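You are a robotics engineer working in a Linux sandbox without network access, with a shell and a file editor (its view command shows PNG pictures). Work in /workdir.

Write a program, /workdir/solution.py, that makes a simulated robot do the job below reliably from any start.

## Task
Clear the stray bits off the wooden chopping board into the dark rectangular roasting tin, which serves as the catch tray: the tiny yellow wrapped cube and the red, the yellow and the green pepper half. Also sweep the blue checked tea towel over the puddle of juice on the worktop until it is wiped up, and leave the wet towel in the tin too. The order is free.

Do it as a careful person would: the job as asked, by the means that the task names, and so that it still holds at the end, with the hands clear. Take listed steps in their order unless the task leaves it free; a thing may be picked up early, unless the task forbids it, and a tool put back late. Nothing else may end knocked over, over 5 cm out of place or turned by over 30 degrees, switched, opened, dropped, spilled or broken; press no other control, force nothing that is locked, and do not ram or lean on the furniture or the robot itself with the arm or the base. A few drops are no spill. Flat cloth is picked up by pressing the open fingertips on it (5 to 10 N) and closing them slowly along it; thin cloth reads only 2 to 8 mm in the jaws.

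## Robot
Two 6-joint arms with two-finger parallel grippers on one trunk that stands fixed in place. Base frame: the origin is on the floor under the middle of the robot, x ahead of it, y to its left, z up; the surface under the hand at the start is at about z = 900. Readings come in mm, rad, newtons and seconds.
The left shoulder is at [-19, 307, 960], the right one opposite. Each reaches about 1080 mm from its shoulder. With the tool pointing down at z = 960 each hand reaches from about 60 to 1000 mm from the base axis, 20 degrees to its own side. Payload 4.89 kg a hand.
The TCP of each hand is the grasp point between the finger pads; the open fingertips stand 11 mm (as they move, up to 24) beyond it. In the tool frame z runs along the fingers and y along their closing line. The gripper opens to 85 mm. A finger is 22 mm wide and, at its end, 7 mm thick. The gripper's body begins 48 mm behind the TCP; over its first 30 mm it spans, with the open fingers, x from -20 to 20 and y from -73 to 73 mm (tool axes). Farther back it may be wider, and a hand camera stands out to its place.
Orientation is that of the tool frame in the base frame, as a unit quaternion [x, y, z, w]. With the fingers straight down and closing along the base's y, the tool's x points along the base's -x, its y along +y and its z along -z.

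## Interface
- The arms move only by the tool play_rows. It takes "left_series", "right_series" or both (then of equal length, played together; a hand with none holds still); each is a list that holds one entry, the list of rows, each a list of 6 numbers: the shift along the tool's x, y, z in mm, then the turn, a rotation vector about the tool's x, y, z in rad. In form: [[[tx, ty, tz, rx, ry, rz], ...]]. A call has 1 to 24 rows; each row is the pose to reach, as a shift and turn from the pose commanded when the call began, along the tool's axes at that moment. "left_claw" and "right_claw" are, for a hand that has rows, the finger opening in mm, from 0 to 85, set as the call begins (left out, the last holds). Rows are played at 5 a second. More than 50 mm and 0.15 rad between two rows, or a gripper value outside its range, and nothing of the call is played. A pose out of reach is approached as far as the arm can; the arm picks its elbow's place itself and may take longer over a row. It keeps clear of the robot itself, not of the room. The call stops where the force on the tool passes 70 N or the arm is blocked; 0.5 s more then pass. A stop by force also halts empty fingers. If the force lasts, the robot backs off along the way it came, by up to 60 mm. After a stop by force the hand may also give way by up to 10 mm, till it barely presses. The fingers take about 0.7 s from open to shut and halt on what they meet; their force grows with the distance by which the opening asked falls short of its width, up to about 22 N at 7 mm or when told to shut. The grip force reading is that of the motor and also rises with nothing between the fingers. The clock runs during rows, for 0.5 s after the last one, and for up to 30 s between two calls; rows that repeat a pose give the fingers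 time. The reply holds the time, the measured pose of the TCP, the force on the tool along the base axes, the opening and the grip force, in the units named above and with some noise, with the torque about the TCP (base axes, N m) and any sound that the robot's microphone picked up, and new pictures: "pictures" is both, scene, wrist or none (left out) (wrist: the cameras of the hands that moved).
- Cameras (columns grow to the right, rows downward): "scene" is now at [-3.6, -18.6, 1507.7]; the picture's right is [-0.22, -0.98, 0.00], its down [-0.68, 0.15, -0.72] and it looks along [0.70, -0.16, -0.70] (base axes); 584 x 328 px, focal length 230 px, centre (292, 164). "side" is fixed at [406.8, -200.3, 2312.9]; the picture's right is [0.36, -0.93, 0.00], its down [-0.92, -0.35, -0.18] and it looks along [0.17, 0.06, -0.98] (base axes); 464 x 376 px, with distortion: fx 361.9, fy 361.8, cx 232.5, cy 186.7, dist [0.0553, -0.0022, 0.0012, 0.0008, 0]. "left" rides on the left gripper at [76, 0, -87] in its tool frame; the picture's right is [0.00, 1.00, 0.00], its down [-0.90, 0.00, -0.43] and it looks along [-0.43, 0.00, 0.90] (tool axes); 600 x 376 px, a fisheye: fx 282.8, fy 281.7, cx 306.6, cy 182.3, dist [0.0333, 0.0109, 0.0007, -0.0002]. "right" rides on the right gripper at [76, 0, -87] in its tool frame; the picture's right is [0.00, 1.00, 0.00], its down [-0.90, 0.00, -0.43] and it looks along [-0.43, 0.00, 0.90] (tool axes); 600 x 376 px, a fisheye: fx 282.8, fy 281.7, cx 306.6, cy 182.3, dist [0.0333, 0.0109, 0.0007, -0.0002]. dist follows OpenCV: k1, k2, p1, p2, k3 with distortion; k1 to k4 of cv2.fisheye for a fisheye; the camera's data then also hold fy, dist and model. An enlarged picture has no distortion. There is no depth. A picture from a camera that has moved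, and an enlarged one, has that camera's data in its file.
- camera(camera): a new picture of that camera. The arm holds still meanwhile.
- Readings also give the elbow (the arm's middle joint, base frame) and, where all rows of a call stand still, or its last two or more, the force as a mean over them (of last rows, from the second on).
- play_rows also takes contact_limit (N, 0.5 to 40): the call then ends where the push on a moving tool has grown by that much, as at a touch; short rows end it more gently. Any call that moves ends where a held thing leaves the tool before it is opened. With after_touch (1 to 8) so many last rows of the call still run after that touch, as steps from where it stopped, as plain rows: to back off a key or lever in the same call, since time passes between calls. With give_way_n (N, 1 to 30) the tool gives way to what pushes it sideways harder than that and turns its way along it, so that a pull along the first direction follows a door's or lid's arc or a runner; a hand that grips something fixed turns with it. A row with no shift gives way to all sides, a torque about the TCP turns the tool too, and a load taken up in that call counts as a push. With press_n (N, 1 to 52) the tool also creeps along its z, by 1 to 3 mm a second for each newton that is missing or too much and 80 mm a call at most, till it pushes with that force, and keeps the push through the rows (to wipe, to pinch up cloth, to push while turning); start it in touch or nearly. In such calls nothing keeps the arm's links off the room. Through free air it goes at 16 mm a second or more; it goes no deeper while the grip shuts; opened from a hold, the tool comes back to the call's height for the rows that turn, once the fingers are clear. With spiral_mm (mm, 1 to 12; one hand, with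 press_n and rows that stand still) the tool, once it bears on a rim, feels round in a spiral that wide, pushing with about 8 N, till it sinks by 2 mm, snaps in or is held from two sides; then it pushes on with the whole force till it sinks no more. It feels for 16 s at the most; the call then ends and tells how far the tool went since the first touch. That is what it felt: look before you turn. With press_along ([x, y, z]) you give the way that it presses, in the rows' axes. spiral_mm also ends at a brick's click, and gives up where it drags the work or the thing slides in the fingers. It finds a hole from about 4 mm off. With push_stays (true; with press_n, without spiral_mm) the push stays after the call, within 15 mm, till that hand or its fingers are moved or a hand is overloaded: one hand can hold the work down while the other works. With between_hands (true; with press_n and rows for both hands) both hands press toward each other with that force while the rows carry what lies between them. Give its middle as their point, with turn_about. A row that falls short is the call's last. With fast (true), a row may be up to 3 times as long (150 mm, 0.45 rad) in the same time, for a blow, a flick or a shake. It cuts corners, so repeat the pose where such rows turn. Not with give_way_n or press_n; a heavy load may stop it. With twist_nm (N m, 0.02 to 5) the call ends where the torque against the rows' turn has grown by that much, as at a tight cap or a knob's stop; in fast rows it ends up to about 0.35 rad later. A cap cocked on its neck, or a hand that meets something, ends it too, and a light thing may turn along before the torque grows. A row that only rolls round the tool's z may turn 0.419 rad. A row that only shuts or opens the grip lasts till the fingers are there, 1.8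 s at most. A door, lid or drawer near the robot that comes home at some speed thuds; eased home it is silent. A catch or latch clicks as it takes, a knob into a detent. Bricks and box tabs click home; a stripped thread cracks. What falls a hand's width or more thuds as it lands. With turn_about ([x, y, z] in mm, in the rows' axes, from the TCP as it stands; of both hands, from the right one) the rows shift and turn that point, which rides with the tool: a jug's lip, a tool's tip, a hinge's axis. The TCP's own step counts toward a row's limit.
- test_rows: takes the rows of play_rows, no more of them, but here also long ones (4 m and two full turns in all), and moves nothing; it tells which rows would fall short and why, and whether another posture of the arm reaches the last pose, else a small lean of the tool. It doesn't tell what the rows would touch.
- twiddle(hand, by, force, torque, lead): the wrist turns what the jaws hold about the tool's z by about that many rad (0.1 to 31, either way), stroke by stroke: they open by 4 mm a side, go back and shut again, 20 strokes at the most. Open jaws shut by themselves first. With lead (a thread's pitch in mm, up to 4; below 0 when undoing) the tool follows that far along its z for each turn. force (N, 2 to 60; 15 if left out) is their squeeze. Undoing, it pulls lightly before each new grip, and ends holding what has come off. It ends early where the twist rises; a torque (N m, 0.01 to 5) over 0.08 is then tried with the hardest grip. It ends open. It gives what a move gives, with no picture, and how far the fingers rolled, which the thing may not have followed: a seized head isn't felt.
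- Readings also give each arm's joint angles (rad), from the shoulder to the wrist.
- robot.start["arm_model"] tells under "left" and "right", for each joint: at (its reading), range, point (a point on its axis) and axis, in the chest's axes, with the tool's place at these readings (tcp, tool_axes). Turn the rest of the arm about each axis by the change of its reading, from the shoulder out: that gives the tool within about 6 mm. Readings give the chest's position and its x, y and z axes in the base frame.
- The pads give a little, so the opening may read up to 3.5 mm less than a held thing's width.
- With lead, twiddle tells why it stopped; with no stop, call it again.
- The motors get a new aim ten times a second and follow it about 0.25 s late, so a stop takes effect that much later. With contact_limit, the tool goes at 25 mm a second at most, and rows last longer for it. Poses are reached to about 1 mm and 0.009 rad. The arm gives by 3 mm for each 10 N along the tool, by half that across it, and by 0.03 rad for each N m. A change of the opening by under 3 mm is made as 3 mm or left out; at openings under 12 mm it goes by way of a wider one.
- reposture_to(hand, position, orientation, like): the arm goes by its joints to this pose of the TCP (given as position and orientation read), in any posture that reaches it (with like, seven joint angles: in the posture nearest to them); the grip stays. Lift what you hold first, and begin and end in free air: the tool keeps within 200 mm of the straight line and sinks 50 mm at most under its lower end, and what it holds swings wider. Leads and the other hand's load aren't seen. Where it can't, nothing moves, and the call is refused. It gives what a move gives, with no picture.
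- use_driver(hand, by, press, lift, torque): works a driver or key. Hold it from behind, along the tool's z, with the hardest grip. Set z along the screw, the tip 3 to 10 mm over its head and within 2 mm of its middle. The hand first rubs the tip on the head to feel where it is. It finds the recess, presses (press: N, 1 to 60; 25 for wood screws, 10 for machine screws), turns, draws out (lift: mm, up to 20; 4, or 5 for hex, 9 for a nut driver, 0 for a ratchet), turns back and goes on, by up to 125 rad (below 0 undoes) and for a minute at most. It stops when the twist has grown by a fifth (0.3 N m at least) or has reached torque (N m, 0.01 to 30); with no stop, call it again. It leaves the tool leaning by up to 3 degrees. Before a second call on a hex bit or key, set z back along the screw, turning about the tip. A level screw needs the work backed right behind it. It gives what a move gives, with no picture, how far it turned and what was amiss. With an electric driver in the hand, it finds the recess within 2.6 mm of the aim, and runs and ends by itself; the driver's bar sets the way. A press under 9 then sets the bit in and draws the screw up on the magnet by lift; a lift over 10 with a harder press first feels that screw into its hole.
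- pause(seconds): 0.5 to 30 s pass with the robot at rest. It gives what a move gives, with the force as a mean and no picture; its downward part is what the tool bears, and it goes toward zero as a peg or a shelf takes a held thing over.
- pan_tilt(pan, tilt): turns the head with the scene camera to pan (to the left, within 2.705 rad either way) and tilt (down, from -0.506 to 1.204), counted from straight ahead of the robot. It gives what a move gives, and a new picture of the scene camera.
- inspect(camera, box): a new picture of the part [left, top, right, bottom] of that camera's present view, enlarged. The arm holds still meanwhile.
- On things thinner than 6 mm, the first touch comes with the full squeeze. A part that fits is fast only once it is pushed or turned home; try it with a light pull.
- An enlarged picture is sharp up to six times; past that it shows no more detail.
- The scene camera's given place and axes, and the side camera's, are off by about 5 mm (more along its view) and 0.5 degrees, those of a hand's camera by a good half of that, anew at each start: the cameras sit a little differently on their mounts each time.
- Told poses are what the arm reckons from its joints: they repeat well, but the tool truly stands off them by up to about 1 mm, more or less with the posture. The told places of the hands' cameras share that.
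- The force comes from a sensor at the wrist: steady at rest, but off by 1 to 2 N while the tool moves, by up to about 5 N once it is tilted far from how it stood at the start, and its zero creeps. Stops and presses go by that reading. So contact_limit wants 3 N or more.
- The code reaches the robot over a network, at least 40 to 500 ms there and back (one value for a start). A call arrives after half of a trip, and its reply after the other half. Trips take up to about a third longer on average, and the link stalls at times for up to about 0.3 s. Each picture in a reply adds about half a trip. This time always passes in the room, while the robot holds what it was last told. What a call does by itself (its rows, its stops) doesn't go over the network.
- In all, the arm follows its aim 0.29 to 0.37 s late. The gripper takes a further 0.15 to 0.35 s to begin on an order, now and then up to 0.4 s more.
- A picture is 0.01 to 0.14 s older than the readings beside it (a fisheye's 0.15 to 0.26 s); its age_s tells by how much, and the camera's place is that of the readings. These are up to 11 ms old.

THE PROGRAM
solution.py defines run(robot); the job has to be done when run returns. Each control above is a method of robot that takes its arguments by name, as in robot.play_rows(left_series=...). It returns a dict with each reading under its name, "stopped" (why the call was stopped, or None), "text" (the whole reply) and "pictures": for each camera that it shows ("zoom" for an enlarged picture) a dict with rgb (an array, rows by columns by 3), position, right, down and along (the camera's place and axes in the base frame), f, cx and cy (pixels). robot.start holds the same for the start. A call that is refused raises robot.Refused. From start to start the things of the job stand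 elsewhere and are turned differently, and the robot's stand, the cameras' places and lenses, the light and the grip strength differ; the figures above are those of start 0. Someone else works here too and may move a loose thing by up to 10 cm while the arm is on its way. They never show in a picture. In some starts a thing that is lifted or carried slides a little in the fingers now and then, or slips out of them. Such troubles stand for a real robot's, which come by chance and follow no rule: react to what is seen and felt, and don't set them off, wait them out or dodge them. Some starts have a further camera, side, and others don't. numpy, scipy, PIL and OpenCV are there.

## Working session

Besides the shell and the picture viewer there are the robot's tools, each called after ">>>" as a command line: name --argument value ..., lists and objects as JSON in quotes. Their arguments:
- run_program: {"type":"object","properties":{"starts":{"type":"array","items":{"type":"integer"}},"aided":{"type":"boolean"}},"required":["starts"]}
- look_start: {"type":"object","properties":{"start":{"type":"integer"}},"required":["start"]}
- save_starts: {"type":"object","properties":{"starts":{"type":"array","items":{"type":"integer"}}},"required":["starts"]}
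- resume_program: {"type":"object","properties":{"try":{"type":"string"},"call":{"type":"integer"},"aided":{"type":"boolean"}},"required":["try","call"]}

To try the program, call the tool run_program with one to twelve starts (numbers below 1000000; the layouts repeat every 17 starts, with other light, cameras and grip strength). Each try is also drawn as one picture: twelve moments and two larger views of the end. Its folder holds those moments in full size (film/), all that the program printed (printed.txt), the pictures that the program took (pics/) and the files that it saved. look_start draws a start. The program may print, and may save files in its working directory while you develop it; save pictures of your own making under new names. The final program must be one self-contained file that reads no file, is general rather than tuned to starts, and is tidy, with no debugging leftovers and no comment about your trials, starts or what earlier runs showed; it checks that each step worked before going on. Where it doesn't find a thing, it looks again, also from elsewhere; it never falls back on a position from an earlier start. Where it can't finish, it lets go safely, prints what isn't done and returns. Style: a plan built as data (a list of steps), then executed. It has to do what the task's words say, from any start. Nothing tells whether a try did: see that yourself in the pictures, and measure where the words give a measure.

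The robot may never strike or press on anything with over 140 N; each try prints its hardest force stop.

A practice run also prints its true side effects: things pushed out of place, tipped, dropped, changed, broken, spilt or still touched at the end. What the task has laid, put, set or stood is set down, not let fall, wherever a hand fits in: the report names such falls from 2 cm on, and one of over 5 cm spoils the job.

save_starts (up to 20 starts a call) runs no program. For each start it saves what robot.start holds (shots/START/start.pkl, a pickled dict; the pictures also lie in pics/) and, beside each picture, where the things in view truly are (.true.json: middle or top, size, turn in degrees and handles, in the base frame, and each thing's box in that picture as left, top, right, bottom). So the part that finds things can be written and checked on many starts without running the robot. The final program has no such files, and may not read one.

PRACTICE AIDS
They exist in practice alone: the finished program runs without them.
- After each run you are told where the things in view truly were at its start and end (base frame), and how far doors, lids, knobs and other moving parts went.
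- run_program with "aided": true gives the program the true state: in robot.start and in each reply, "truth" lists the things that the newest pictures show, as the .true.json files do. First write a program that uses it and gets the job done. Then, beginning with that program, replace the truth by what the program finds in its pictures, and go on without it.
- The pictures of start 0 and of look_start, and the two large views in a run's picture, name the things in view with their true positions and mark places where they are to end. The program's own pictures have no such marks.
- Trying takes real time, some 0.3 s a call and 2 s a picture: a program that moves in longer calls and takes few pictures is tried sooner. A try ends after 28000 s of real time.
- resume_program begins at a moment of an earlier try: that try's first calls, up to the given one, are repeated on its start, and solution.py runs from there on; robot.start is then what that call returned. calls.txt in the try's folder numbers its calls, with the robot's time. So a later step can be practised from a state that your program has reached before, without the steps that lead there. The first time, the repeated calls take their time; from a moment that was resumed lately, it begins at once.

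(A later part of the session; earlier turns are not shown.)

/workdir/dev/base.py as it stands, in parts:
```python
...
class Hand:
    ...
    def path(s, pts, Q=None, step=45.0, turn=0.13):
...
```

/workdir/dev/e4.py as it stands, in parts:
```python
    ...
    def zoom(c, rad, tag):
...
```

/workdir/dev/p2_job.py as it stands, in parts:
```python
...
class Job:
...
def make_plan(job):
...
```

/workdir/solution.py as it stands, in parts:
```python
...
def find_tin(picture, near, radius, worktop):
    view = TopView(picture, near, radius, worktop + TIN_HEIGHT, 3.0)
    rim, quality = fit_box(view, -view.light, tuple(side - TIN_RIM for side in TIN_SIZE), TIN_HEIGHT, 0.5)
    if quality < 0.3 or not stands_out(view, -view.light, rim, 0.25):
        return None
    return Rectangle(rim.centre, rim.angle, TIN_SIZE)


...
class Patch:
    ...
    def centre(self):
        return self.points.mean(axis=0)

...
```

View /workdir/dev/v.png

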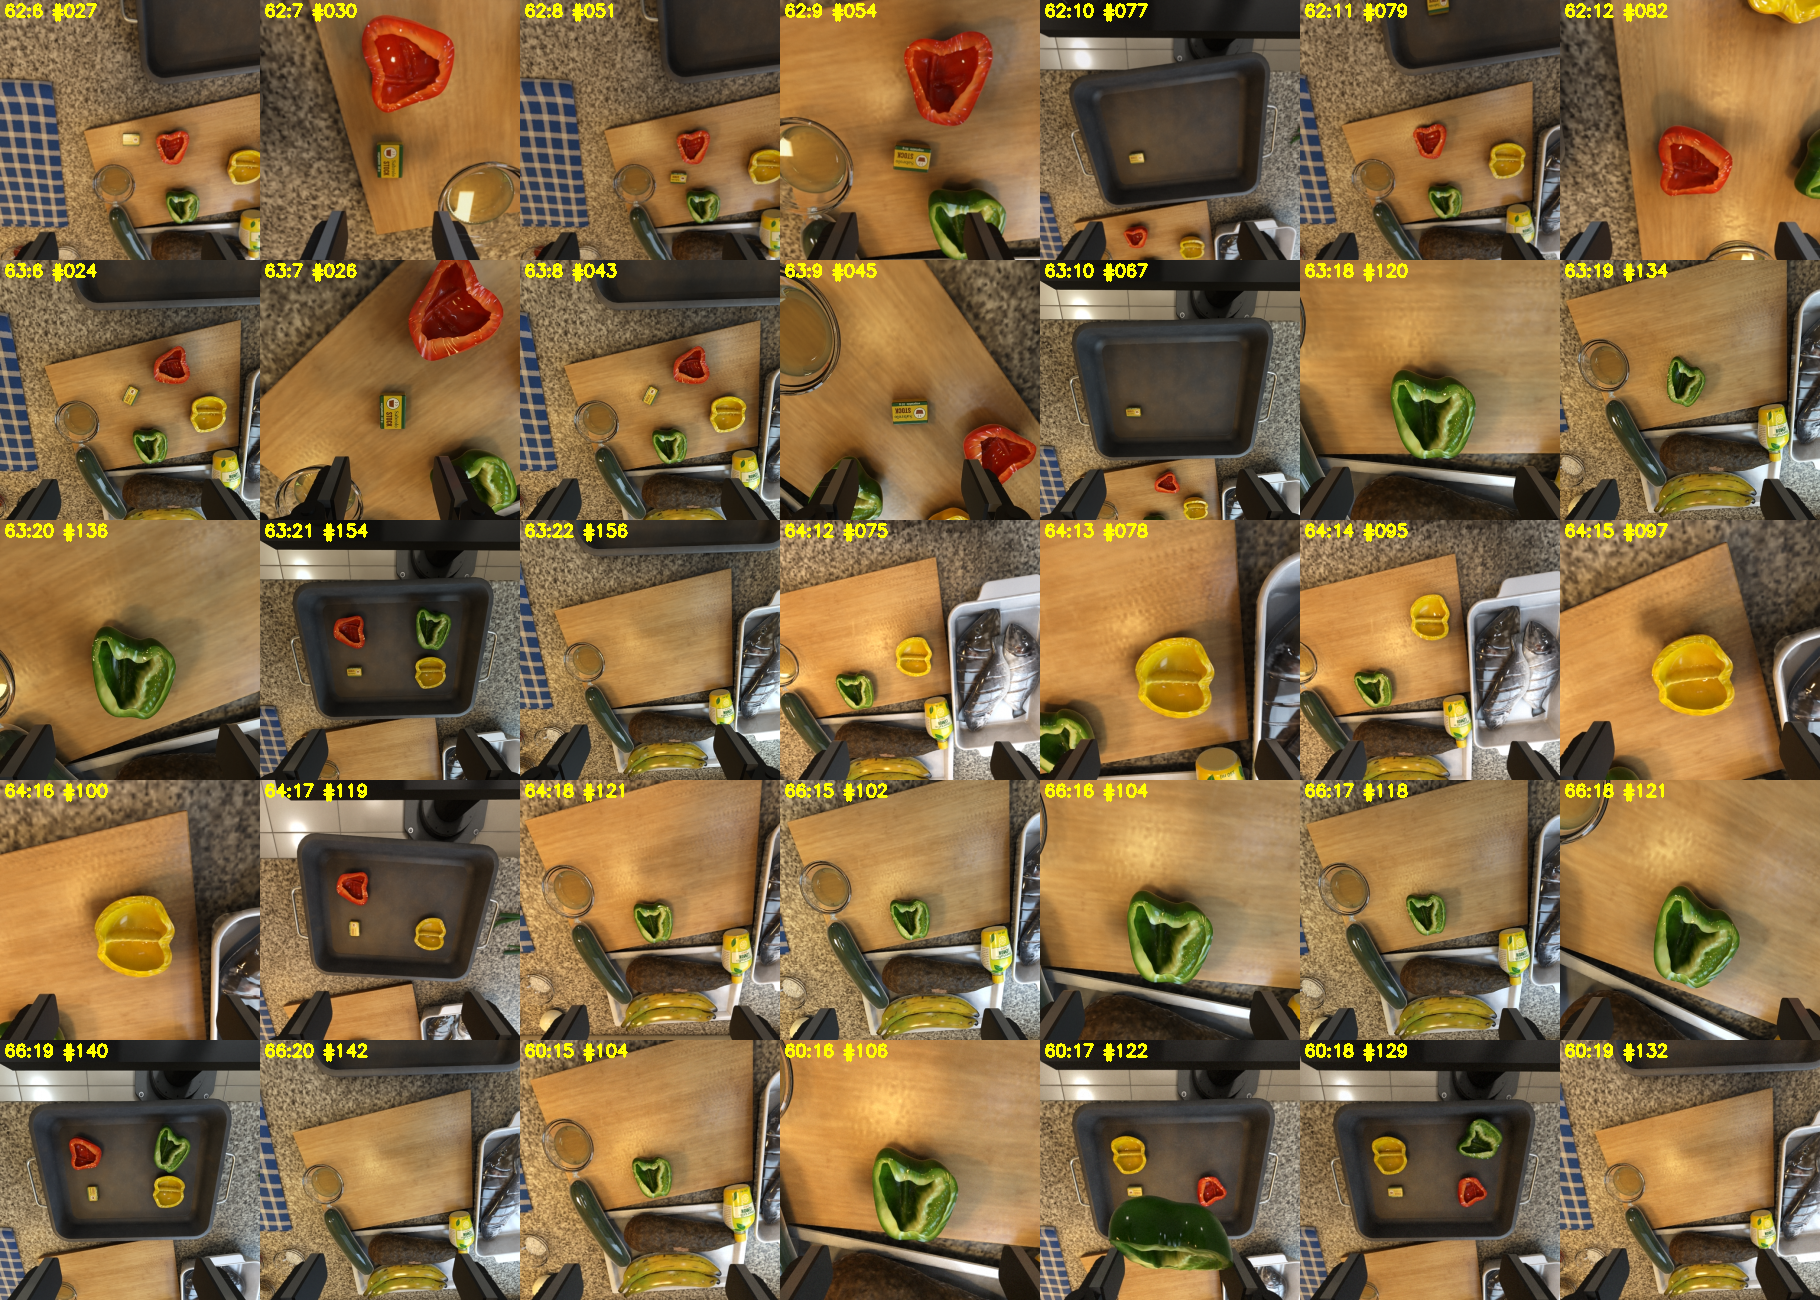

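```bash
cd /workdir && cat runs/016_start59/pics/018_scene.json; echo; cat runs/016_start59/pics/017_zoom.json 2>/dev/null; ls runs/016_start59/pics | grep json | tr '\n' ' '; echo; sed -n 20,34p runs/016_start63/calls.txt; echo; sed -n 84,100p runs/016_start63/calls.txt; echo; sed -n 84,102p runs/016_start66/calls.txt; echo; sed -n 88,106p runs/016_start60/calls.txt; cat dev/trace.py
```

```text
{"position": [-22.6, -52.0, 1503.4], "right": [-0.6339, -0.7734, 0.0], "down": [-0.5671, 0.4648, -0.6799], "along": [0.5259, -0.431, -0.7333], "f": 249.3, "cx": 292.0, "cy": 164.0, "age_s": 0.098}
{"position": [355.3, -347.0, 1338.9], "right": [0.0005, 1.0, 0.0004], "down": [0.9024, -0.0006, 0.431], "along": [0.431, 0.0002, -0.9024], "f": 432.2, "cx": 301.2, "cy": 425.4, "age_s": 0.162}000_left.json 000_right.json 000_scene.json 000_side.json 004_right.json 007_zoom.json 009_zoom.json 012_zoom.json 014_zoom.json 017_zoom.json 018_scene.json 019_scene.json 021_zoom.json 024_zoom.json 026_zoom.json 041_scene.json 043_scene.json 050_zoom.json 052_zoom.json 055_zoom.json 069_scene.json 071_scene.json 078_zoom.json 080_zoom.json 083_zoom.json 095_scene.json 097_scene.json 103_zoom.json 106_zoom.json 108_zoom.json 120_scene.json 122_scene.json 128_zoom.json 130_zoom.json 133_zoom.json 135_zoom.json 137_zoom.json 139_right.json 150_scene.json 163_zoom.json 165_scene.json 173_zoom.json 175_zoom.json 
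20 42.5 s play_rows
21 42.9 s inspect
22 44.5 s play_rows
23 49.8 s play_rows
24 51.4 s play_rows
25 53.0 s play_rows
26 54.9 s play_rows
27 56.7 s play_rows
28 58.5 s play_rows
29 59.6 s play_rows
30 61.6 s play_rows
31 64.0 s play_rows
32 67.0 s play_rows
33 67.4 s inspect
34 71.3 s play_rows

84 186.6 s play_rows
85 187.0 s camera
86 193.7 s play_rows
87 195.9 s play_rows
88 198.6 s play_rows
89 201.8 s play_rows
90 202.2 s inspect
91 206.6 s play_rows
92 206.9 s inspect
93 210.3 s play_rows
94 210.7 s inspect
95 212.4 s play_rows
96 217.9 s play_rows
97 219.5 s play_rows
98 221.1 s play_rows
99 223.0 s play_rows
100 224.8 s play_rows

84 159.2 s play_rows
85 164.4 s play_rows
86 165.7 s play_rows
87 167.0 s play_rows
88 168.6 s play_rows
89 170.1 s play_rows
90 173.5 s play_rows
91 175.0 s play_rows
92 176.7 s play_rows
93 178.4 s play_rows
94 181.2 s play_rows
95 181.2 s inspect
96 184.1 s play_rows
97 184.2 s inspect
98 185.4 s play_rows
99 190.6 s play_rows
100 191.7 s play_rows
101 193.3 s play_rows
102 194.9 s play_rows

88 200.3 s play_rows
89 202.1 s play_rows
90 203.5 s play_rows
91 206.1 s play_rows
92 210.9 s play_rows
93 211.3 s camera
94 215.8 s play_rows
95 218.0 s play_rows
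96 221.2 s play_rows
97 221.6 s inspect
98 225.5 s play_rows
99 229.5 s play_rows
100 231.5 s play_rows
101 233.9 s play_rows
102 237.1 s play_rows
103 237.4 s inspect
104 241.4 s play_rows
105 241.9 s inspect
106 245.9 s play_rows


# ---- dev tracing (not part of the final program)
import functools, time as _time
_LOG = open("trace.txt", "w", buffering=1)
def _fmt(x):
    if isinstance(x, Rectangle): return f"Rect({x.centre.round().tolist()}, {math.degrees(x.angle):.0f})"
    if isinstance(x, Grasp): return f"Grasp({x.centre.round(1).tolist()}, yaw {math.degrees(x.yaw):.0f}, lean {x.lean}, w {x.width:.1f}, z {x.z:.1f}, cost {x.cost:.0f})"
    if isinstance(x, Bit): return f"{x.name}@{x.centre.round().tolist()} a{cv2.contourArea(x.outline.astype(np.float32)):.0f}"
    if isinstance(x, Patch): return f"Patch({x.centre.round().tolist()}, a{x.view.area(x.mask):.0f})"
    if isinstance(x, TopView): return "view"
    if isinstance(x, np.ndarray): return str(x.round(4 if abs(x).max() < 10 else 0).tolist())
    if isinstance(x, (list, tuple)): return "[" + ", ".join(map(_fmt, x)) + "]"
    if isinstance(x, dict): return "pic" if "rgb" in x else "{" + ", ".join(f"{k}: {_fmt(v)}" for k, v in x.items()) + "}"
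    if isinstance(x, float): return f"{x:.2f}"
    return str(x)
def _spy(f, name):
    @functools.wraps(f)
    def g(*a, **k):
        t0 = _time.process_time()
        r = f(*a, **k)
        print(f"   # {name} -> {_fmt(r)}", f"({_time.process_time()-t0:.1f}s)" if _time.process_time()-t0 > 1 else "", file=_LOG)
        return r
    return g
for _n in "find_tin find_board find_towel find_puddle find_bits plan_grasp calibrate juice_left".split():
    globals()[_n] = _spy(globals()[_n], _n)
for _n in "choose_pinch towel_still_lies towel_is_in_tin pick set_down".split():
    setattr(Job, _n, _spy(getattr(Job, _n), _n))
class _Robot:
    def __init__(self, robot): self._r, self._n = robot, 0
    def __getattr__(self, name):
        f = getattr(self._r, name)
        if name in ("start", "Refused"): return f
        def g(**k):
            r = f(**k); self._n += 1
            if name == "play_rows":
                s = "right" if "right_series" in k else "left"
                x, y, _ = Rotation.from_quat(r[s + "_orientation"]).apply([0, 1, 0])
                o = {a.split("_")[-1 if "claw" in a else 0]: round(b, 1) for a, b in k.items() if "series" not in a}
                extra = [l for l in r["text"].splitlines() if not l.startswith(("t:", "left", "right", "chest", "head", "stopped"))]
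                print(self._n, "t", r["t"], r[s + "_position"], "yaw", round(math.degrees(math.atan2(-x, y))), "F", r[s + "_contact_force"], "op", r[s + "_opening"], "g", r[s + "_grasp_force"], o or "", (r["stopped"] or "").replace("the force on the tool changed by as much as was asked", "TOUCH").split("; the commanded")[0], " | ".join(extra)[:200], file=_LOG)
            else:
                print(self._n, name, k, file=_LOG)
            return r
        return g
def _step(action, title):
    import traceback
    print("==", title, file=_LOG)
    try: action()
    except Exception:
        traceback.print_exc(file=_LOG); raise
_make_plan = make_plan
def make_plan(job):
    plan = _make_plan(job)
    for st in plan:
        st.action = functools.partial(_step, st.action, st.title)
    return plan
_run = run
def run(robot):
    _run(_Robot(robot))

import pickle as _pk, os as _os
_cnt = [0]
_seen = Arm.seen_by_hand
def _save(self, picture):
    p = _seen(self, picture); _cnt[0] += 1
    _pk.dump({**p, "hand": (p["hand"][0], p["hand"][1].as_quat(), p["hand"][2])}, open(f"pk_{_cnt[0]:03d}.pkl", "wb"))
    print(f"   (pk {_cnt[0]})", file=_LOG)
    return p
Arm.seen_by_hand = _save
```

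```bash
cd /workdir && cat > dev/t20.py <<'EOF'
import sys,json,glob,cv2,numpy as np,math
sys.path.insert(0,'/workdir'); sys.path.insert(0,'/workdir/dev')
import importlib.util
sp=importlib.util.spec_from_file_location('S','/workdir/solution.py'); S=importlib.util.module_from_spec(sp); sys.modules['S']=S; sp.loader.exec_module(S)
def load(f):
    d=json.load(open(f[:-4]+'.json')); d={k:(np.array(v) if isinstance(v,list) and k!='dist' else v) for k,v in d.items()}
    d['rgb']=cv2.imread(f)[:,:,::-1].copy(); return d
if __name__=='__main__':
  for s,c in ((59,(436,-349)),(61,(380,-297)),(60,(392,-251)),(62,(380,-230))):
    print(s)
    for f in sorted(glob.glob(f'runs/016_start{s}/pics/*scene.png')):
        t=S.find_tin(load(f),c,330,900.)
        print('  ',f[-13:], t and (t.centre.round().tolist(), round(math.degrees(t.angle),1)))
    z=sorted(glob.glob(f'runs/016_start{s}/pics/*zoom.png'))
    for f in z:
        p=load(f)
        if abs(p['position'][2]-1337)<15 and math.hypot(p['position'][0]+76-c[0],p['position'][1]-c[1])<40:
            t=S.find_tin(p,c,330,900.)
            print('  hand',f[-12:], t and (t.centre.round().tolist(), round(math.degrees(t.angle),1)))
EOF
python dev/t20.py; python - <<'EOF'
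import cv2,numpy as np
a=[cv2.imread(f'/workdir/runs/016_start59/pics/{n}_scene.png') for n in ('019','041','043','069')]
cv2.imwrite('/workdir/dev/v.png',cv2.resize(np.vstack([np.hstack(a[:2]),np.hstack(a[2:])]),None,fx=1.4,fy=1.4))
EOF
```

```text
59
   000_scene.png ([416.0, -351.0], 90.0)
   018_scene.png ([413.0, -345.0], 90.0)
   019_scene.png ([407.0, -346.0], 91.4)
   041_scene.png ([410.0, -345.0], 91.6)
   043_scene.png ([405.0, -344.0], 89.3)
   069_scene.png ([407.0, -346.0], 91.4)
   071_scene.png ([408.0, -346.0], 91.9)
   095_scene.png ([417.0, -346.0], 91.9)
   097_scene.png ([404.0, -344.0], 90.0)
   120_scene.png ([417.0, -345.0], 90.7)
   122_scene.png ([416.0, -345.0], 91.1)
   150_scene.png ([412.0, -342.0], 88.8)
   165_scene.png ([417.0, -344.0], 91.8)
  hand 017_zoom.png ([434.0, -352.0], 90.5)
  hand 050_zoom.png ([431.0, -353.0], 91.4)
  hand 078_zoom.png ([432.0, -353.0], 91.3)
  hand 103_zoom.png ([432.0, -353.0], 91.2)
  hand 128_zoom.png ([432.0, -353.0], 91.3)
  hand 133_zoom.png ([434.0, -352.0], 90.4)
  hand 173_zoom.png ([432.0, -353.0], 91.4)
61
   000_scene.png ([366.0, -308.0], 90.0)
   018_scene.png ([386.0, -315.0], 92.8)
   019_scene.png ([386.0, -315.0], 92.8)
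   043_scene.png ([385.0, -314.0], 92.7)
   069_scene.png ([386.0, -315.0], 92.9)
   094_scene.png ([385.0, -314.0], 92.8)
   117_scene.png ([382.0, -313.0], 90.0)
   145_scene.png ([387.0, -316.0], 93.9)
   159_scene.png ([382.0, -310.0], 90.1)
  hand 017_zoom.png ([380.0, -305.0], 95.8)
  hand 050_zoom.png ([382.0, -306.0], 95.1)
  hand 076_zoom.png ([382.0, -305.0], 95.1)
  hand 100_zoom.png ([383.0, -305.0], 95.2)
  hand 123_zoom.png ([382.0, -305.0], 95.2)
  hand 128_zoom.png ([382.0, -306.0], 95.2)
  hand 167_zoom.png ([382.0, -306.0], 95.1)
60
   000_scene.png ([381.0, -259.0], 89.6)
   020_scene.png ([384.0, -259.0], 90.7)
   021_scene.png ([384.0, -259.0], 90.7)
   043_scene.png ([384.0, -259.0], 90.8)
   069_scene.png ([383.0, -259.0], 90.6)
   095_scene.png ([384.0, -259.0], 90.1)
   118_scene.png ([382.0, -259.0], 90.0)
   150_scene.png ([385.0, -259.0], 91.4)
   165_scene.png ([382.0, -259.0], 90.0)
  hand 019_zoom.png ([385.0, -252.0], 92.3)
  hand 050_zoom.png ([386.0, -252.0], 91.7)
  hand 076_zoom.png ([386.0, -252.0], 91.9)
  hand 101_zoom.png ([386.0, -252.0], 91.8)
  hand 122_zoom.png ([385.0, -252.0], 91.8)
  hand 129_zoom.png ([386.0, -252.0], 91.8)
  hand 134_zoom.png ([386.0, -252.0], 91.8)
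  hand 173_zoom.png ([386.0, -252.0], 91.8)
62
   000_scene.png ([371.0, -240.0], 94.5)
   021_scene.png ([377.0, -242.0], 97.0)
   022_scene.png ([377.0, -242.0], 97.0)
   070_scene.png ([378.0, -242.0], 97.5)
   096_scene.png ([376.0, -243.0], 96.3)
   120_scene.png ([383.0, -240.0], 92.4)
   142_scene.png ([373.0, -243.0], 95.1)
   167_scene.png ([383.0, -244.0], 100.1)
   182_scene.png ([374.0, -243.0], 95.3)
  hand 020_zoom.png ([380.0, -235.0], 97.2)
  hand 077_zoom.png ([380.0, -234.0], 96.8)
  hand 102_zoom.png ([380.0, -235.0], 96.9)
  hand 126_zoom.png ([380.0, -234.0], 96.9)
  hand 148_zoom.png ([380.0, -234.0], 96.9)
  hand 152_zoom.png ([380.0, -235.0], 96.9)
  hand 190_zoom.png ([380.0, -234.0], 96.9)
```

View /workdir/dev/v.png

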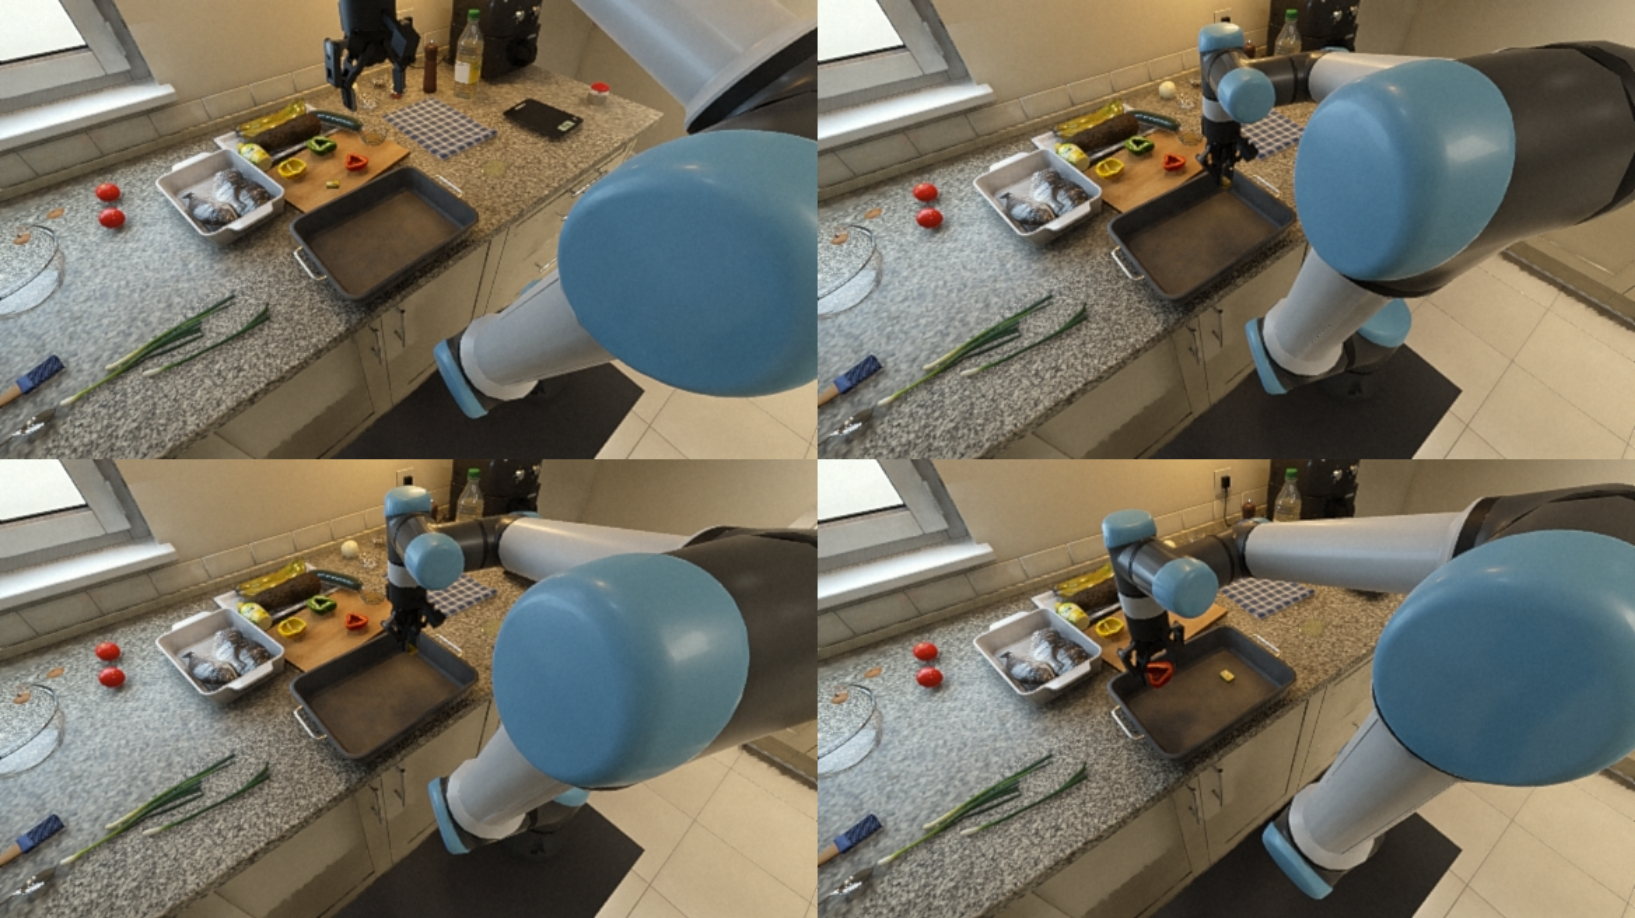

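```bash
cd /workdir && cat > solution.py <<'EOF'
def run(robot):
    for _ in range(4):
        robot.pause(seconds=8)
        robot.camera(camera="scene")
EOF
```

```text
(no output)
```

>>> run_program --starts '[61,56]'

```text
start 61: the program ran to its end; ended at 38 s after 8 calls; force stops 0; side effects: none; picture: runs/017_start61/film.png
truly, at the start (base frame, mm): green pepper half middle [767.0, -245.0, 936.0], turned -148.0 degrees; roasting tin middle [369.0, -293.0, 932.0], turned -89.0 degrees; red pepper half middle [626.0, -223.0, 934.0], turned -46.0 degrees; yellow pepper half middle [681.0, -129.0, 933.0], turned -90.0 degrees; stock cube middle [620.0, -358.0, 923.0], turned -131.0 degrees; tea towel middle [690.0, -632.0, 903.0], its own corners [[853.0, -752.0, 901.0], [851.0, -747.0, 903.0], [844.0, -748.0, 904.0], [839.0, -748.0, 906.0]], 26% lying open; spring onion middle [380.0, 198.0, 904.0], turned -90.0 degrees; spring onion middle [452.0, 247.0, 904.0], turned -90.0 degrees; spring onion middle [425.0, 314.0, 905.0], turned -90.0 degrees
truly, at the end (base frame, mm): green pepper half middle [767.0, -245.0, 936.0], turned -148.0 degrees; roasting tin middle [369.0, -293.0, 932.0], turned -89.0 degrees; red pepper half middle [626.0, -223.0, 934.0], turned -46.0 degrees; yellow pepper half middle [681.0, -129.0, 933.0], turned -90.0 degrees; stock cube middle [620.0, -358.0, 923.0], turned -131.0 degrees; tea towel middle [690.0, -632.0, 903.0], its own corners [[853.0, -752.0, 901.0], [851.0, -747.0, 903.0], [844.0, -748.0, 904.0], [839.0, -748.0, 906.0]], 26% lying open; spring onion middle [380.0, 198.0, 904.0], turned -90.0 degrees; spring onion middle [452.0, 247.0, 904.0], turned -90.0 degrees; spring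 onion middle [425.0, 314.0, 905.0], turned -90.0 degrees

start 56: the program ran to its end; ended at 35 s after 8 calls; force stops 0; side effects: none; picture: runs/017_start56/film.png
truly, at the start (base frame, mm): green pepper half middle [767.0, -295.0, 936.0], turned -148.0 degrees; roasting tin middle [390.0, -250.0, 932.0], turned -90.0 degrees; red pepper half middle [621.0, -319.0, 934.0], turned 145.0 degrees; yellow pepper half middle [681.0, -179.0, 933.0], turned -90.0 degrees; stock cube middle [630.0, -485.0, 923.0], turned 109.0 degrees; tea towel middle [690.0, -682.0, 903.0], its own corners [[853.0, -802.0, 901.0], [851.0, -797.0, 903.0], [844.0, -798.0, 904.0], [839.0, -798.0, 906.0]], 26% lying open; spring onion middle [380.0, 148.0, 904.0], turned -90.0 degrees; spring onion middle [452.0, 197.0, 904.0], turned -90.0 degrees; spring onion middle [425.0, 264.0, 905.0], turned -90.0 degrees; oil bowl middle [717.0, -444.0, 937.0], turned -90.0 degrees; sea bream middle [712.0, -52.0, 920.0]; sea bream middle [725.0, 40.0, 919.0]; chopping board middle [698.0, -300.0, 909.0], turned -78.0 degrees
truly, at the end (base frame, mm): green pepper half middle [767.0, -295.0, 936.0], turned -148.0 degrees; roasting tin middle [390.0, -250.0, 932.0], turned -90.0 degrees; red pepper half middle [621.0, -319.0, 934.0], turned 145.0 degrees; yellow pepper half middle [681.0, -179.0, 933.0], turned -90.0 degrees; stock cube middle [630.0, -485.0, 923.0], turned 109.0 degrees; tea towel middle [690.0, -682.0, 903.0], its own corners [[853.0, -802.0, 901.0], [851.0, -797.0, 903.0], [844.0, -798.0, 904.0], [839.0, -798.0, 906.0]], 26% lying open; spring onion middle [380.0, 148.0, 904.0], turned -90.0 degrees; spring onion middle [452.0, 197.0,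 904.0], turned -90.0 degrees; spring onion middle [425.0, 264.0, 905.0], turned -90.0 degrees; oil bowl middle [717.0, -444.0, 937.0], turned -90.0 degrees; sea bream middle [712.0, -52.0, 920.0]; sea bream middle [725.0, 40.0, 919.0]; chopping board middle [698.0, -300.0, 909.0], turned -78.0 degrees
```

```bash
cd /workdir && cp dev/solution_v016.py solution.py
```

```text
(no output)
```

```bash
cd /workdir && cat dev/p1_vision.py dev/p2_job.py > solution.py && cat >> solution.py <<'EOF'

class _R:
    def __init__(self, robot): self._r=robot; self.n=0
    def __getattr__(self, name):
        f=getattr(self._r,name)
        if name in ("start","Refused"): return f
        def g(**k):
            r=f(**k); self.n+=1
            if name=="play_rows":
                p=self._r.camera(camera="scene")["pictures"]["scene"]
                t=find_tin(p,(390,-280),330,900.)
                print(self.n,r["t"],r["right_position"],"elbow",r["right_elbow"],r["right_joint angles"],r["stopped"],t and (t.centre.round().tolist(),round(math.degrees(t.angle),1)))
            return r
        return g
def run(robot):
    job=Job(_R(robot))
    print(robot.start["arm_model"]["right"])
    for step in make_plan(job)[:4]: step.action()
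EOF
```

```text
(no output)
```

>>> run_program --starts '[61]'

```text
start 61: the program ran to its end; ended at 39 s after 22 calls; force stops 0; side effects: none; picture: runs/018_start61/film.png
truly, at the start (base frame, mm): green pepper half middle [767.0, -245.0, 936.0], turned -148.0 degrees; roasting tin middle [369.0, -293.0, 932.0], turned -89.0 degrees; red pepper half middle [626.0, -223.0, 934.0], turned -46.0 degrees; yellow pepper half middle [681.0, -129.0, 933.0], turned -90.0 degrees; stock cube middle [620.0, -358.0, 923.0], turned -131.0 degrees; tea towel middle [690.0, -632.0, 903.0], its own corners [[853.0, -752.0, 901.0], [851.0, -747.0, 903.0], [844.0, -748.0, 904.0], [839.0, -748.0, 906.0]], 26% lying open; spring onion middle [380.0, 198.0, 904.0], turned -90.0 degrees; spring onion middle [452.0, 247.0, 904.0], turned -90.0 degrees; spring onion middle [425.0, 314.0, 905.0], turned -90.0 degrees
truly, at the end (base frame, mm): green pepper half middle [767.0, -245.0, 936.0], turned -148.0 degrees; roasting tin middle [390.0, -301.0, 932.0], turned -85.0 degrees; red pepper half middle [626.0, -223.0, 934.0], turned -46.0 degrees; yellow pepper half middle [681.0, -129.0, 933.0], turned -90.0 degrees; stock cube middle [620.0, -358.0, 923.0], turned -131.0 degrees; tea towel middle [690.0, -632.0, 903.0], its own corners [[853.0, -752.0, 901.0], [851.0, -747.0, 903.0], [844.0, -748.0, 904.0], [839.0, -748.0, 906.0]], 26% lying open; spring onion middle [425.0, 314.0, 905.0], turned -90.0 degrees; spring onion middle [452.0, 247.0, 904.0], turned -90.0 degrees; spring onion middle [380.0, 198.0, 904.0], turned -90.0 degrees; teaspoon middle [410.0, 500.0, 907.0], turned -82.0 degrees
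truly, parts that move: kitchen scale tare button slides from 0 (shut) to 2 (open) mm: -0 at the start, -0 to -0 on the way, -0 at the end
{'at': [0.09861, -0.26058, 0.0, 1.46643, 1.20655, 1.57115, 0.09896], 'range': [[-2.96706, 2.96706], [-1.65806, 1.95477], [0.0, 0.0], [0.03491, 2.86234], [-1.15192, 4.76475], [-2.96706, 2.96706], [-3.05433, 3.05433]], 'point': [[60.0, -420.0, 0.0], [46.4, -282.7, 0.0], [46.4, -282.7, 0.0], [-49.6, -423.8, 410.7], [314.8, -387.8, 550.6], [302.2, -261.4, 550.6], [401.8, -251.6, 450.6]], 'axis': [[0.0, 0.0, 1.0], [-0.0985, 0.9951, 0.0], [0.0, 0.0, 0.0], [-0.0985, 0.9951, 0.0], [0.0985, -0.9951, 0.0], [-0.9951, -0.0985, -0.0007], [0.0007, -0.0003, -1.0]], 'slides': [False, False, False, False, False, False, False], 'tcp': [401.9, -251.6, 308.6], 'tool_axes': [[-1.0, 0.0004, -0.0007], [0.0004, 1.0, -0.0003], [0.0007, -0.0003, -1.0]]}
1 2.9 [401.8, -251.6, 1268.8] elbow [-49.9, -423.9, 1370.8] [0.098, -0.26, 0.0, 1.466, 1.206, 1.571, 0.099] None ([365.0, -309.0], 90.0)
2 6.9 [400.0, -460.3, 1319.5] elbow [-45.0, -351.9, 1366.1] [-0.52, -0.298, 0.0, 1.347, 1.049, 1.571, -0.52] None ([366.0, -309.0], 90.5)
4 12.7 [408.0, -599.2, 1150.6] elbow [-19.0, -323.9, 1367.1] [-0.826, -0.295, 0.0, 1.799, 1.504, 1.571, -0.824] None ([371.0, -313.0], 91.4)
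6 17.9 [407.9, -599.1, 1120.1] elbow [-19.0, -323.9, 1367.1] [-0.826, -0.295, 0.0, 1.878, 1.58, 1.571, 0.272] None ([371.0, -313.0], 91.4)
8 23.1 [476.6, -599.7, 1107.3] elbow [84.9, -428.7, 1383.9] [-0.599, 0.061, 0.0, 1.564, 1.335, 1.768, -0.567] None ([371.0, -314.0], 92.0)
10 28.6 [383.8, -644.8, 1175.3] elbow [15.0, -324.1, 1372.1] [-1.065, -0.253, 0.0, 1.689, 1.319, 1.405, -2.173] None ([386.0, -300.0], 95.3)
12 33.9 [361.8, -298.8, 1250.1] elbow [-108.9, -406.1, 1350.0] [-0.04, -0.41, 0.0, 1.609, 1.203, 1.576, -0.038] None ([384.0, -300.0], 94.9)
```

```bash
cd /workdir && cp dev/solution_v016.py solution.py; ls runs/018_start61/pics
```

```text
000_left.json
000_left.png
000_right.json
000_right.png
000_scene.json
000_scene.png
000_side.json
000_side.png
002_scene.json
002_scene.png
004_scene.json
004_scene.png
005_right.json
005_right.png
008_scene.json
008_scene.png
009_zoom.json
009_zoom.png
011_scene.json
011_scene.png
012_zoom.json
012_zoom.png
014_scene.json
014_scene.png
015_zoom.json
015_zoom.png
018_scene.json
018_scene.png
019_zoom.json
019_zoom.png
021_scene.json
021_scene.png
022_zoom.json
022_zoom.png
023_scene.json
023_scene.png
024_scene.json
024_scene.png
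```

```bash
cd /workdir; python - <<'EOF'
import cv2,numpy as np
a=[cv2.imread(f'/workdir/runs/018_start61/pics/{n}_scene.png') for n in ('004','008','014','018')]
cv2.imwrite('/workdir/dev/v.png',cv2.resize(np.vstack([np.hstack(a[:2]),np.hstack(a[2:])]),None,fx=1.4,fy=1.4))
EOF
for r in runs/010_start* runs/015_start*; do s=${r##*start}; echo "$s L$((s%17)) $(grep -m1 'find_tin' $r/trace.txt) $(grep 'find_puddle' $r/trace.txt | tail -1) $(grep -m1 'find_towel' $r/trace.txt)"; done; sed -n '/== wipe/,/== lay/p' runs/015_start44/trace.txt | cut -c1-170
```

```text
40 L6    # find_tin -> Rect([380.0, -241.0], 90)     # find_puddle -> Patch([410.0, -650.0], a4296)     # find_towel -> Patch([607.0, -655.0], a28304) 
41 L7    # find_tin -> Rect([386.0, -243.0], 89)     # find_puddle -> Patch([410.0, -650.0], a4224)     # find_towel -> Patch([626.0, -653.0], a27780) 
42 L8    # find_tin -> Rect([433.0, -344.0], 90)     # find_puddle -> Patch([461.0, -750.0], a4248)     # find_towel -> Patch([623.0, -790.0], a15940) 
43 L9    # find_tin -> Rect([375.0, -246.0], 89)     # find_puddle -> Patch([409.0, -649.0], a4224)     # find_towel -> Patch([577.0, -669.0], a23468) 
44 L10    # find_tin -> Rect([363.0, -290.0], 90)     # find_puddle -> Patch([411.0, -601.0], a4280)     # find_towel -> Patch([664.0, -599.0], a45744) 
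45 L11    # find_tin -> Rect([364.0, -218.0], 94)     # find_puddle -> Patch([411.0, -650.0], a4360)     # find_towel -> Patch([640.0, -658.0], a35484) 
46 L12    # find_tin -> Rect([385.0, -245.0], 90)     # find_puddle -> Patch([410.0, -650.0], a4292)     # find_towel -> Patch([627.0, -654.0], a31496) 
47 L13    # find_tin -> Rect([402.0, -302.0], 87)     # find_puddle -> Patch([460.0, -751.0], a4224)     # find_towel -> Patch([627.0, -794.0], a20560) 
48 L14    # find_tin -> Rect([384.0, -245.0], 90)     # find_puddle -> Patch([410.0, -650.0], a4340)     # find_towel -> Patch([631.0, -659.0], a32036) 
49 L15    # find_tin -> Rect([383.0, -242.0], 90)     # find_puddle -> Patch([411.0, -650.0], a4236)     # find_towel -> Patch([644.0, -641.0], a35236) 
50 L16    # find_tin -> Rect([426.0, -245.0], 90)     # find_puddle -> Patch([460.0, -650.0], a4316)     # find_towel -> Patch([692.0, -641.0], a24500) 
51 L0    # find_tin -> Rect([388.0, -245.0], 90)     # find_puddle -> Patch([410.0, -651.0], a4368)     # find_towel -> Patch([646.0, -656.0], a34684) 
52 L1    # find_tin -> Rect([382.0, -257.0], 90)     # find_puddle -> Patch([410.0, -650.0], a4272)     # find_towel -> Patch([638.0, -653.0], a34932) 
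53 L2    # find_tin -> Rect([382.0, -208.0], 89)     # find_puddle -> Patch([410.0, -600.0], a4308)     # find_towel -> Patch([644.0, -602.0], a39324) 
54 L3    # find_tin -> Rect([385.0, -245.0], 90)     # find_puddle -> Patch([410.0, -650.0], a4332)     # find_towel -> Patch([642.0, -656.0], a34752) 
55 L4    # find_tin -> Rect([385.0, -249.0], 90)     # find_puddle -> Patch([411.0, -650.0], a4384)     # find_towel -> Patch([624.0, -670.0], a31824) 
== wipe up the puddle
122 t 230.4 [634.9, -599.5, 1252.2] yaw 0 F [0.0, 0.2, 0.3] op 85.2 g 0.1 {'claw': 85.0}  
123 inspect {'camera': 'right', 'box': [144, 0, 471, 242]}
   (pk 25)
   # find_towel -> Patch([687.0, -630.0], a71208) 
124 t 231.7 [627.8, -630.7, 1247.3] yaw 0 F [0.0, 0.3, -0.2] op 85.2 g 0.0 {'claw': 85.0}  
125 inspect {'camera': 'right', 'box': [143, 0, 470, 235]}
   (pk 26)
   # find_towel -> Patch([687.0, -631.0], a71084) 
   # choose_pinch -> [[687.0, -630.0], -0.04] 
126 t 234.5 [688.4, -629.5, 1046.2] yaw -2 F [-0.4, 0.1, 0.1] op 85.2 g 0.0 {'claw': 85.0}  
127 camera {'camera': 'right'}
   (pk 27)
   # towel_still_lies -> True 
128 t 241.5 [687.2, -630.1, 915.3] yaw -2 F [-0.4, -0.2, 1.9] op 85.2 g 0.1 {'contact': 4} stopped in row 14 (right hand): TOUCH 
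129 t 243.0 [687.5, -630.0, 914.9] yaw -2 F [-1.5, 0.2, 6.7] op 85.5 g 0.5 {'press': 7.0, 'claw': 85.0}  
130 t 245.0 [687.8, -630.2, 919.9] yaw -2 F [-0.1, 1.3, 8.5] op 71.2 g 3.3 {'press': 7.0, 'claw': 72.7}  
131 t 246.8 [687.4, -630.2, 922.8] yaw -2 F [1.1, 0.0, 7.2] op 60.5 g 3.2 {'press': 7.0, 'claw': 60.3}  
132 t 248.9 [688.1, -630.3, 925.5] yaw -2 F [-1.5, 0.5, 8.5] op 47.5 g 2.4 {'press': 7.0, 'claw': 48.0}  
133 t 251.1 [688.0, -630.2, 927.7] yaw -2 F [-0.2, 1.6, 6.8] op 30.0 g 2.9 {'press': 7.0, 'claw': 32.0}  
134 t 253.9 [687.7, -630.6, 928.2] yaw -2 F [0.0, -0.5, 6.8] op 17.5 g 5.0 {'press': 7.0, 'claw': 16.0}  
135 t 255.8 [687.8, -631.0, 928.2] yaw -2 F [-0.2, -1.3, 8.2] op 14.8 g 19.4 {'press': 7.0, 'claw': 0.0}  
136 camera {'camera': 'scene'}
   # find_tin -> Rect([390.0, -297.0], 97) 
137 t 259.6 [477.6, -631.0, 928.1] yaw -2 F [2.3, 0.3, 7.2] op 14.8 g 19.2 {'press': 6.0}  
138 t 261.8 [360.2, -632.0, 928.6] yaw -2 F [2.3, -0.1, 5.3] op 14.5 g 18.7 {'press': 6.0}  
139 t 264.1 [475.4, -604.5, 928.1] yaw -2 F [-3.9, -0.6, 8.1] op 14.5 g 18.9 {'press': 6.0}  
140 t 266.3 [362.9, -604.2, 928.3] yaw -2 F [1.7, 0.2, 5.4] op 14.5 g 19.3 {'press': 6.0}  
141 t 268.5 [474.7, -577.9, 928.1] yaw -2 F [-2.7, -0.7, 5.9] op 14.5 g 19.5 {'press': 6.0}  
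142 t 270.8 [363.0, -577.4, 928.2] yaw -2 F [1.7, 0.9, 4.9] op 14.5 g 18.7 {'press': 6.0}  
143 t 273.0 [474.9, -631.4, 928.1] yaw -2 F [-3.0, 0.4, 5.1] op 14.5 g 18.8 {'press': 6.0}  
144 t 277.4 [474.9, -630.7, 1219.5] yaw -2 F [-0.5, 0.0, -0.5] op 14.5 g 18.5   
145 t 282.5 [383.6, -285.2, 1221.8] yaw 0 F [0.1, -0.1, -0.5] op 14.5 g 18.8   
146 inspect {'camera': 'right', 'box': [66, 58, 186, 202]}
   (pk 28)
   # juice_left -> 0.00 
== lay the towel in the tin
```

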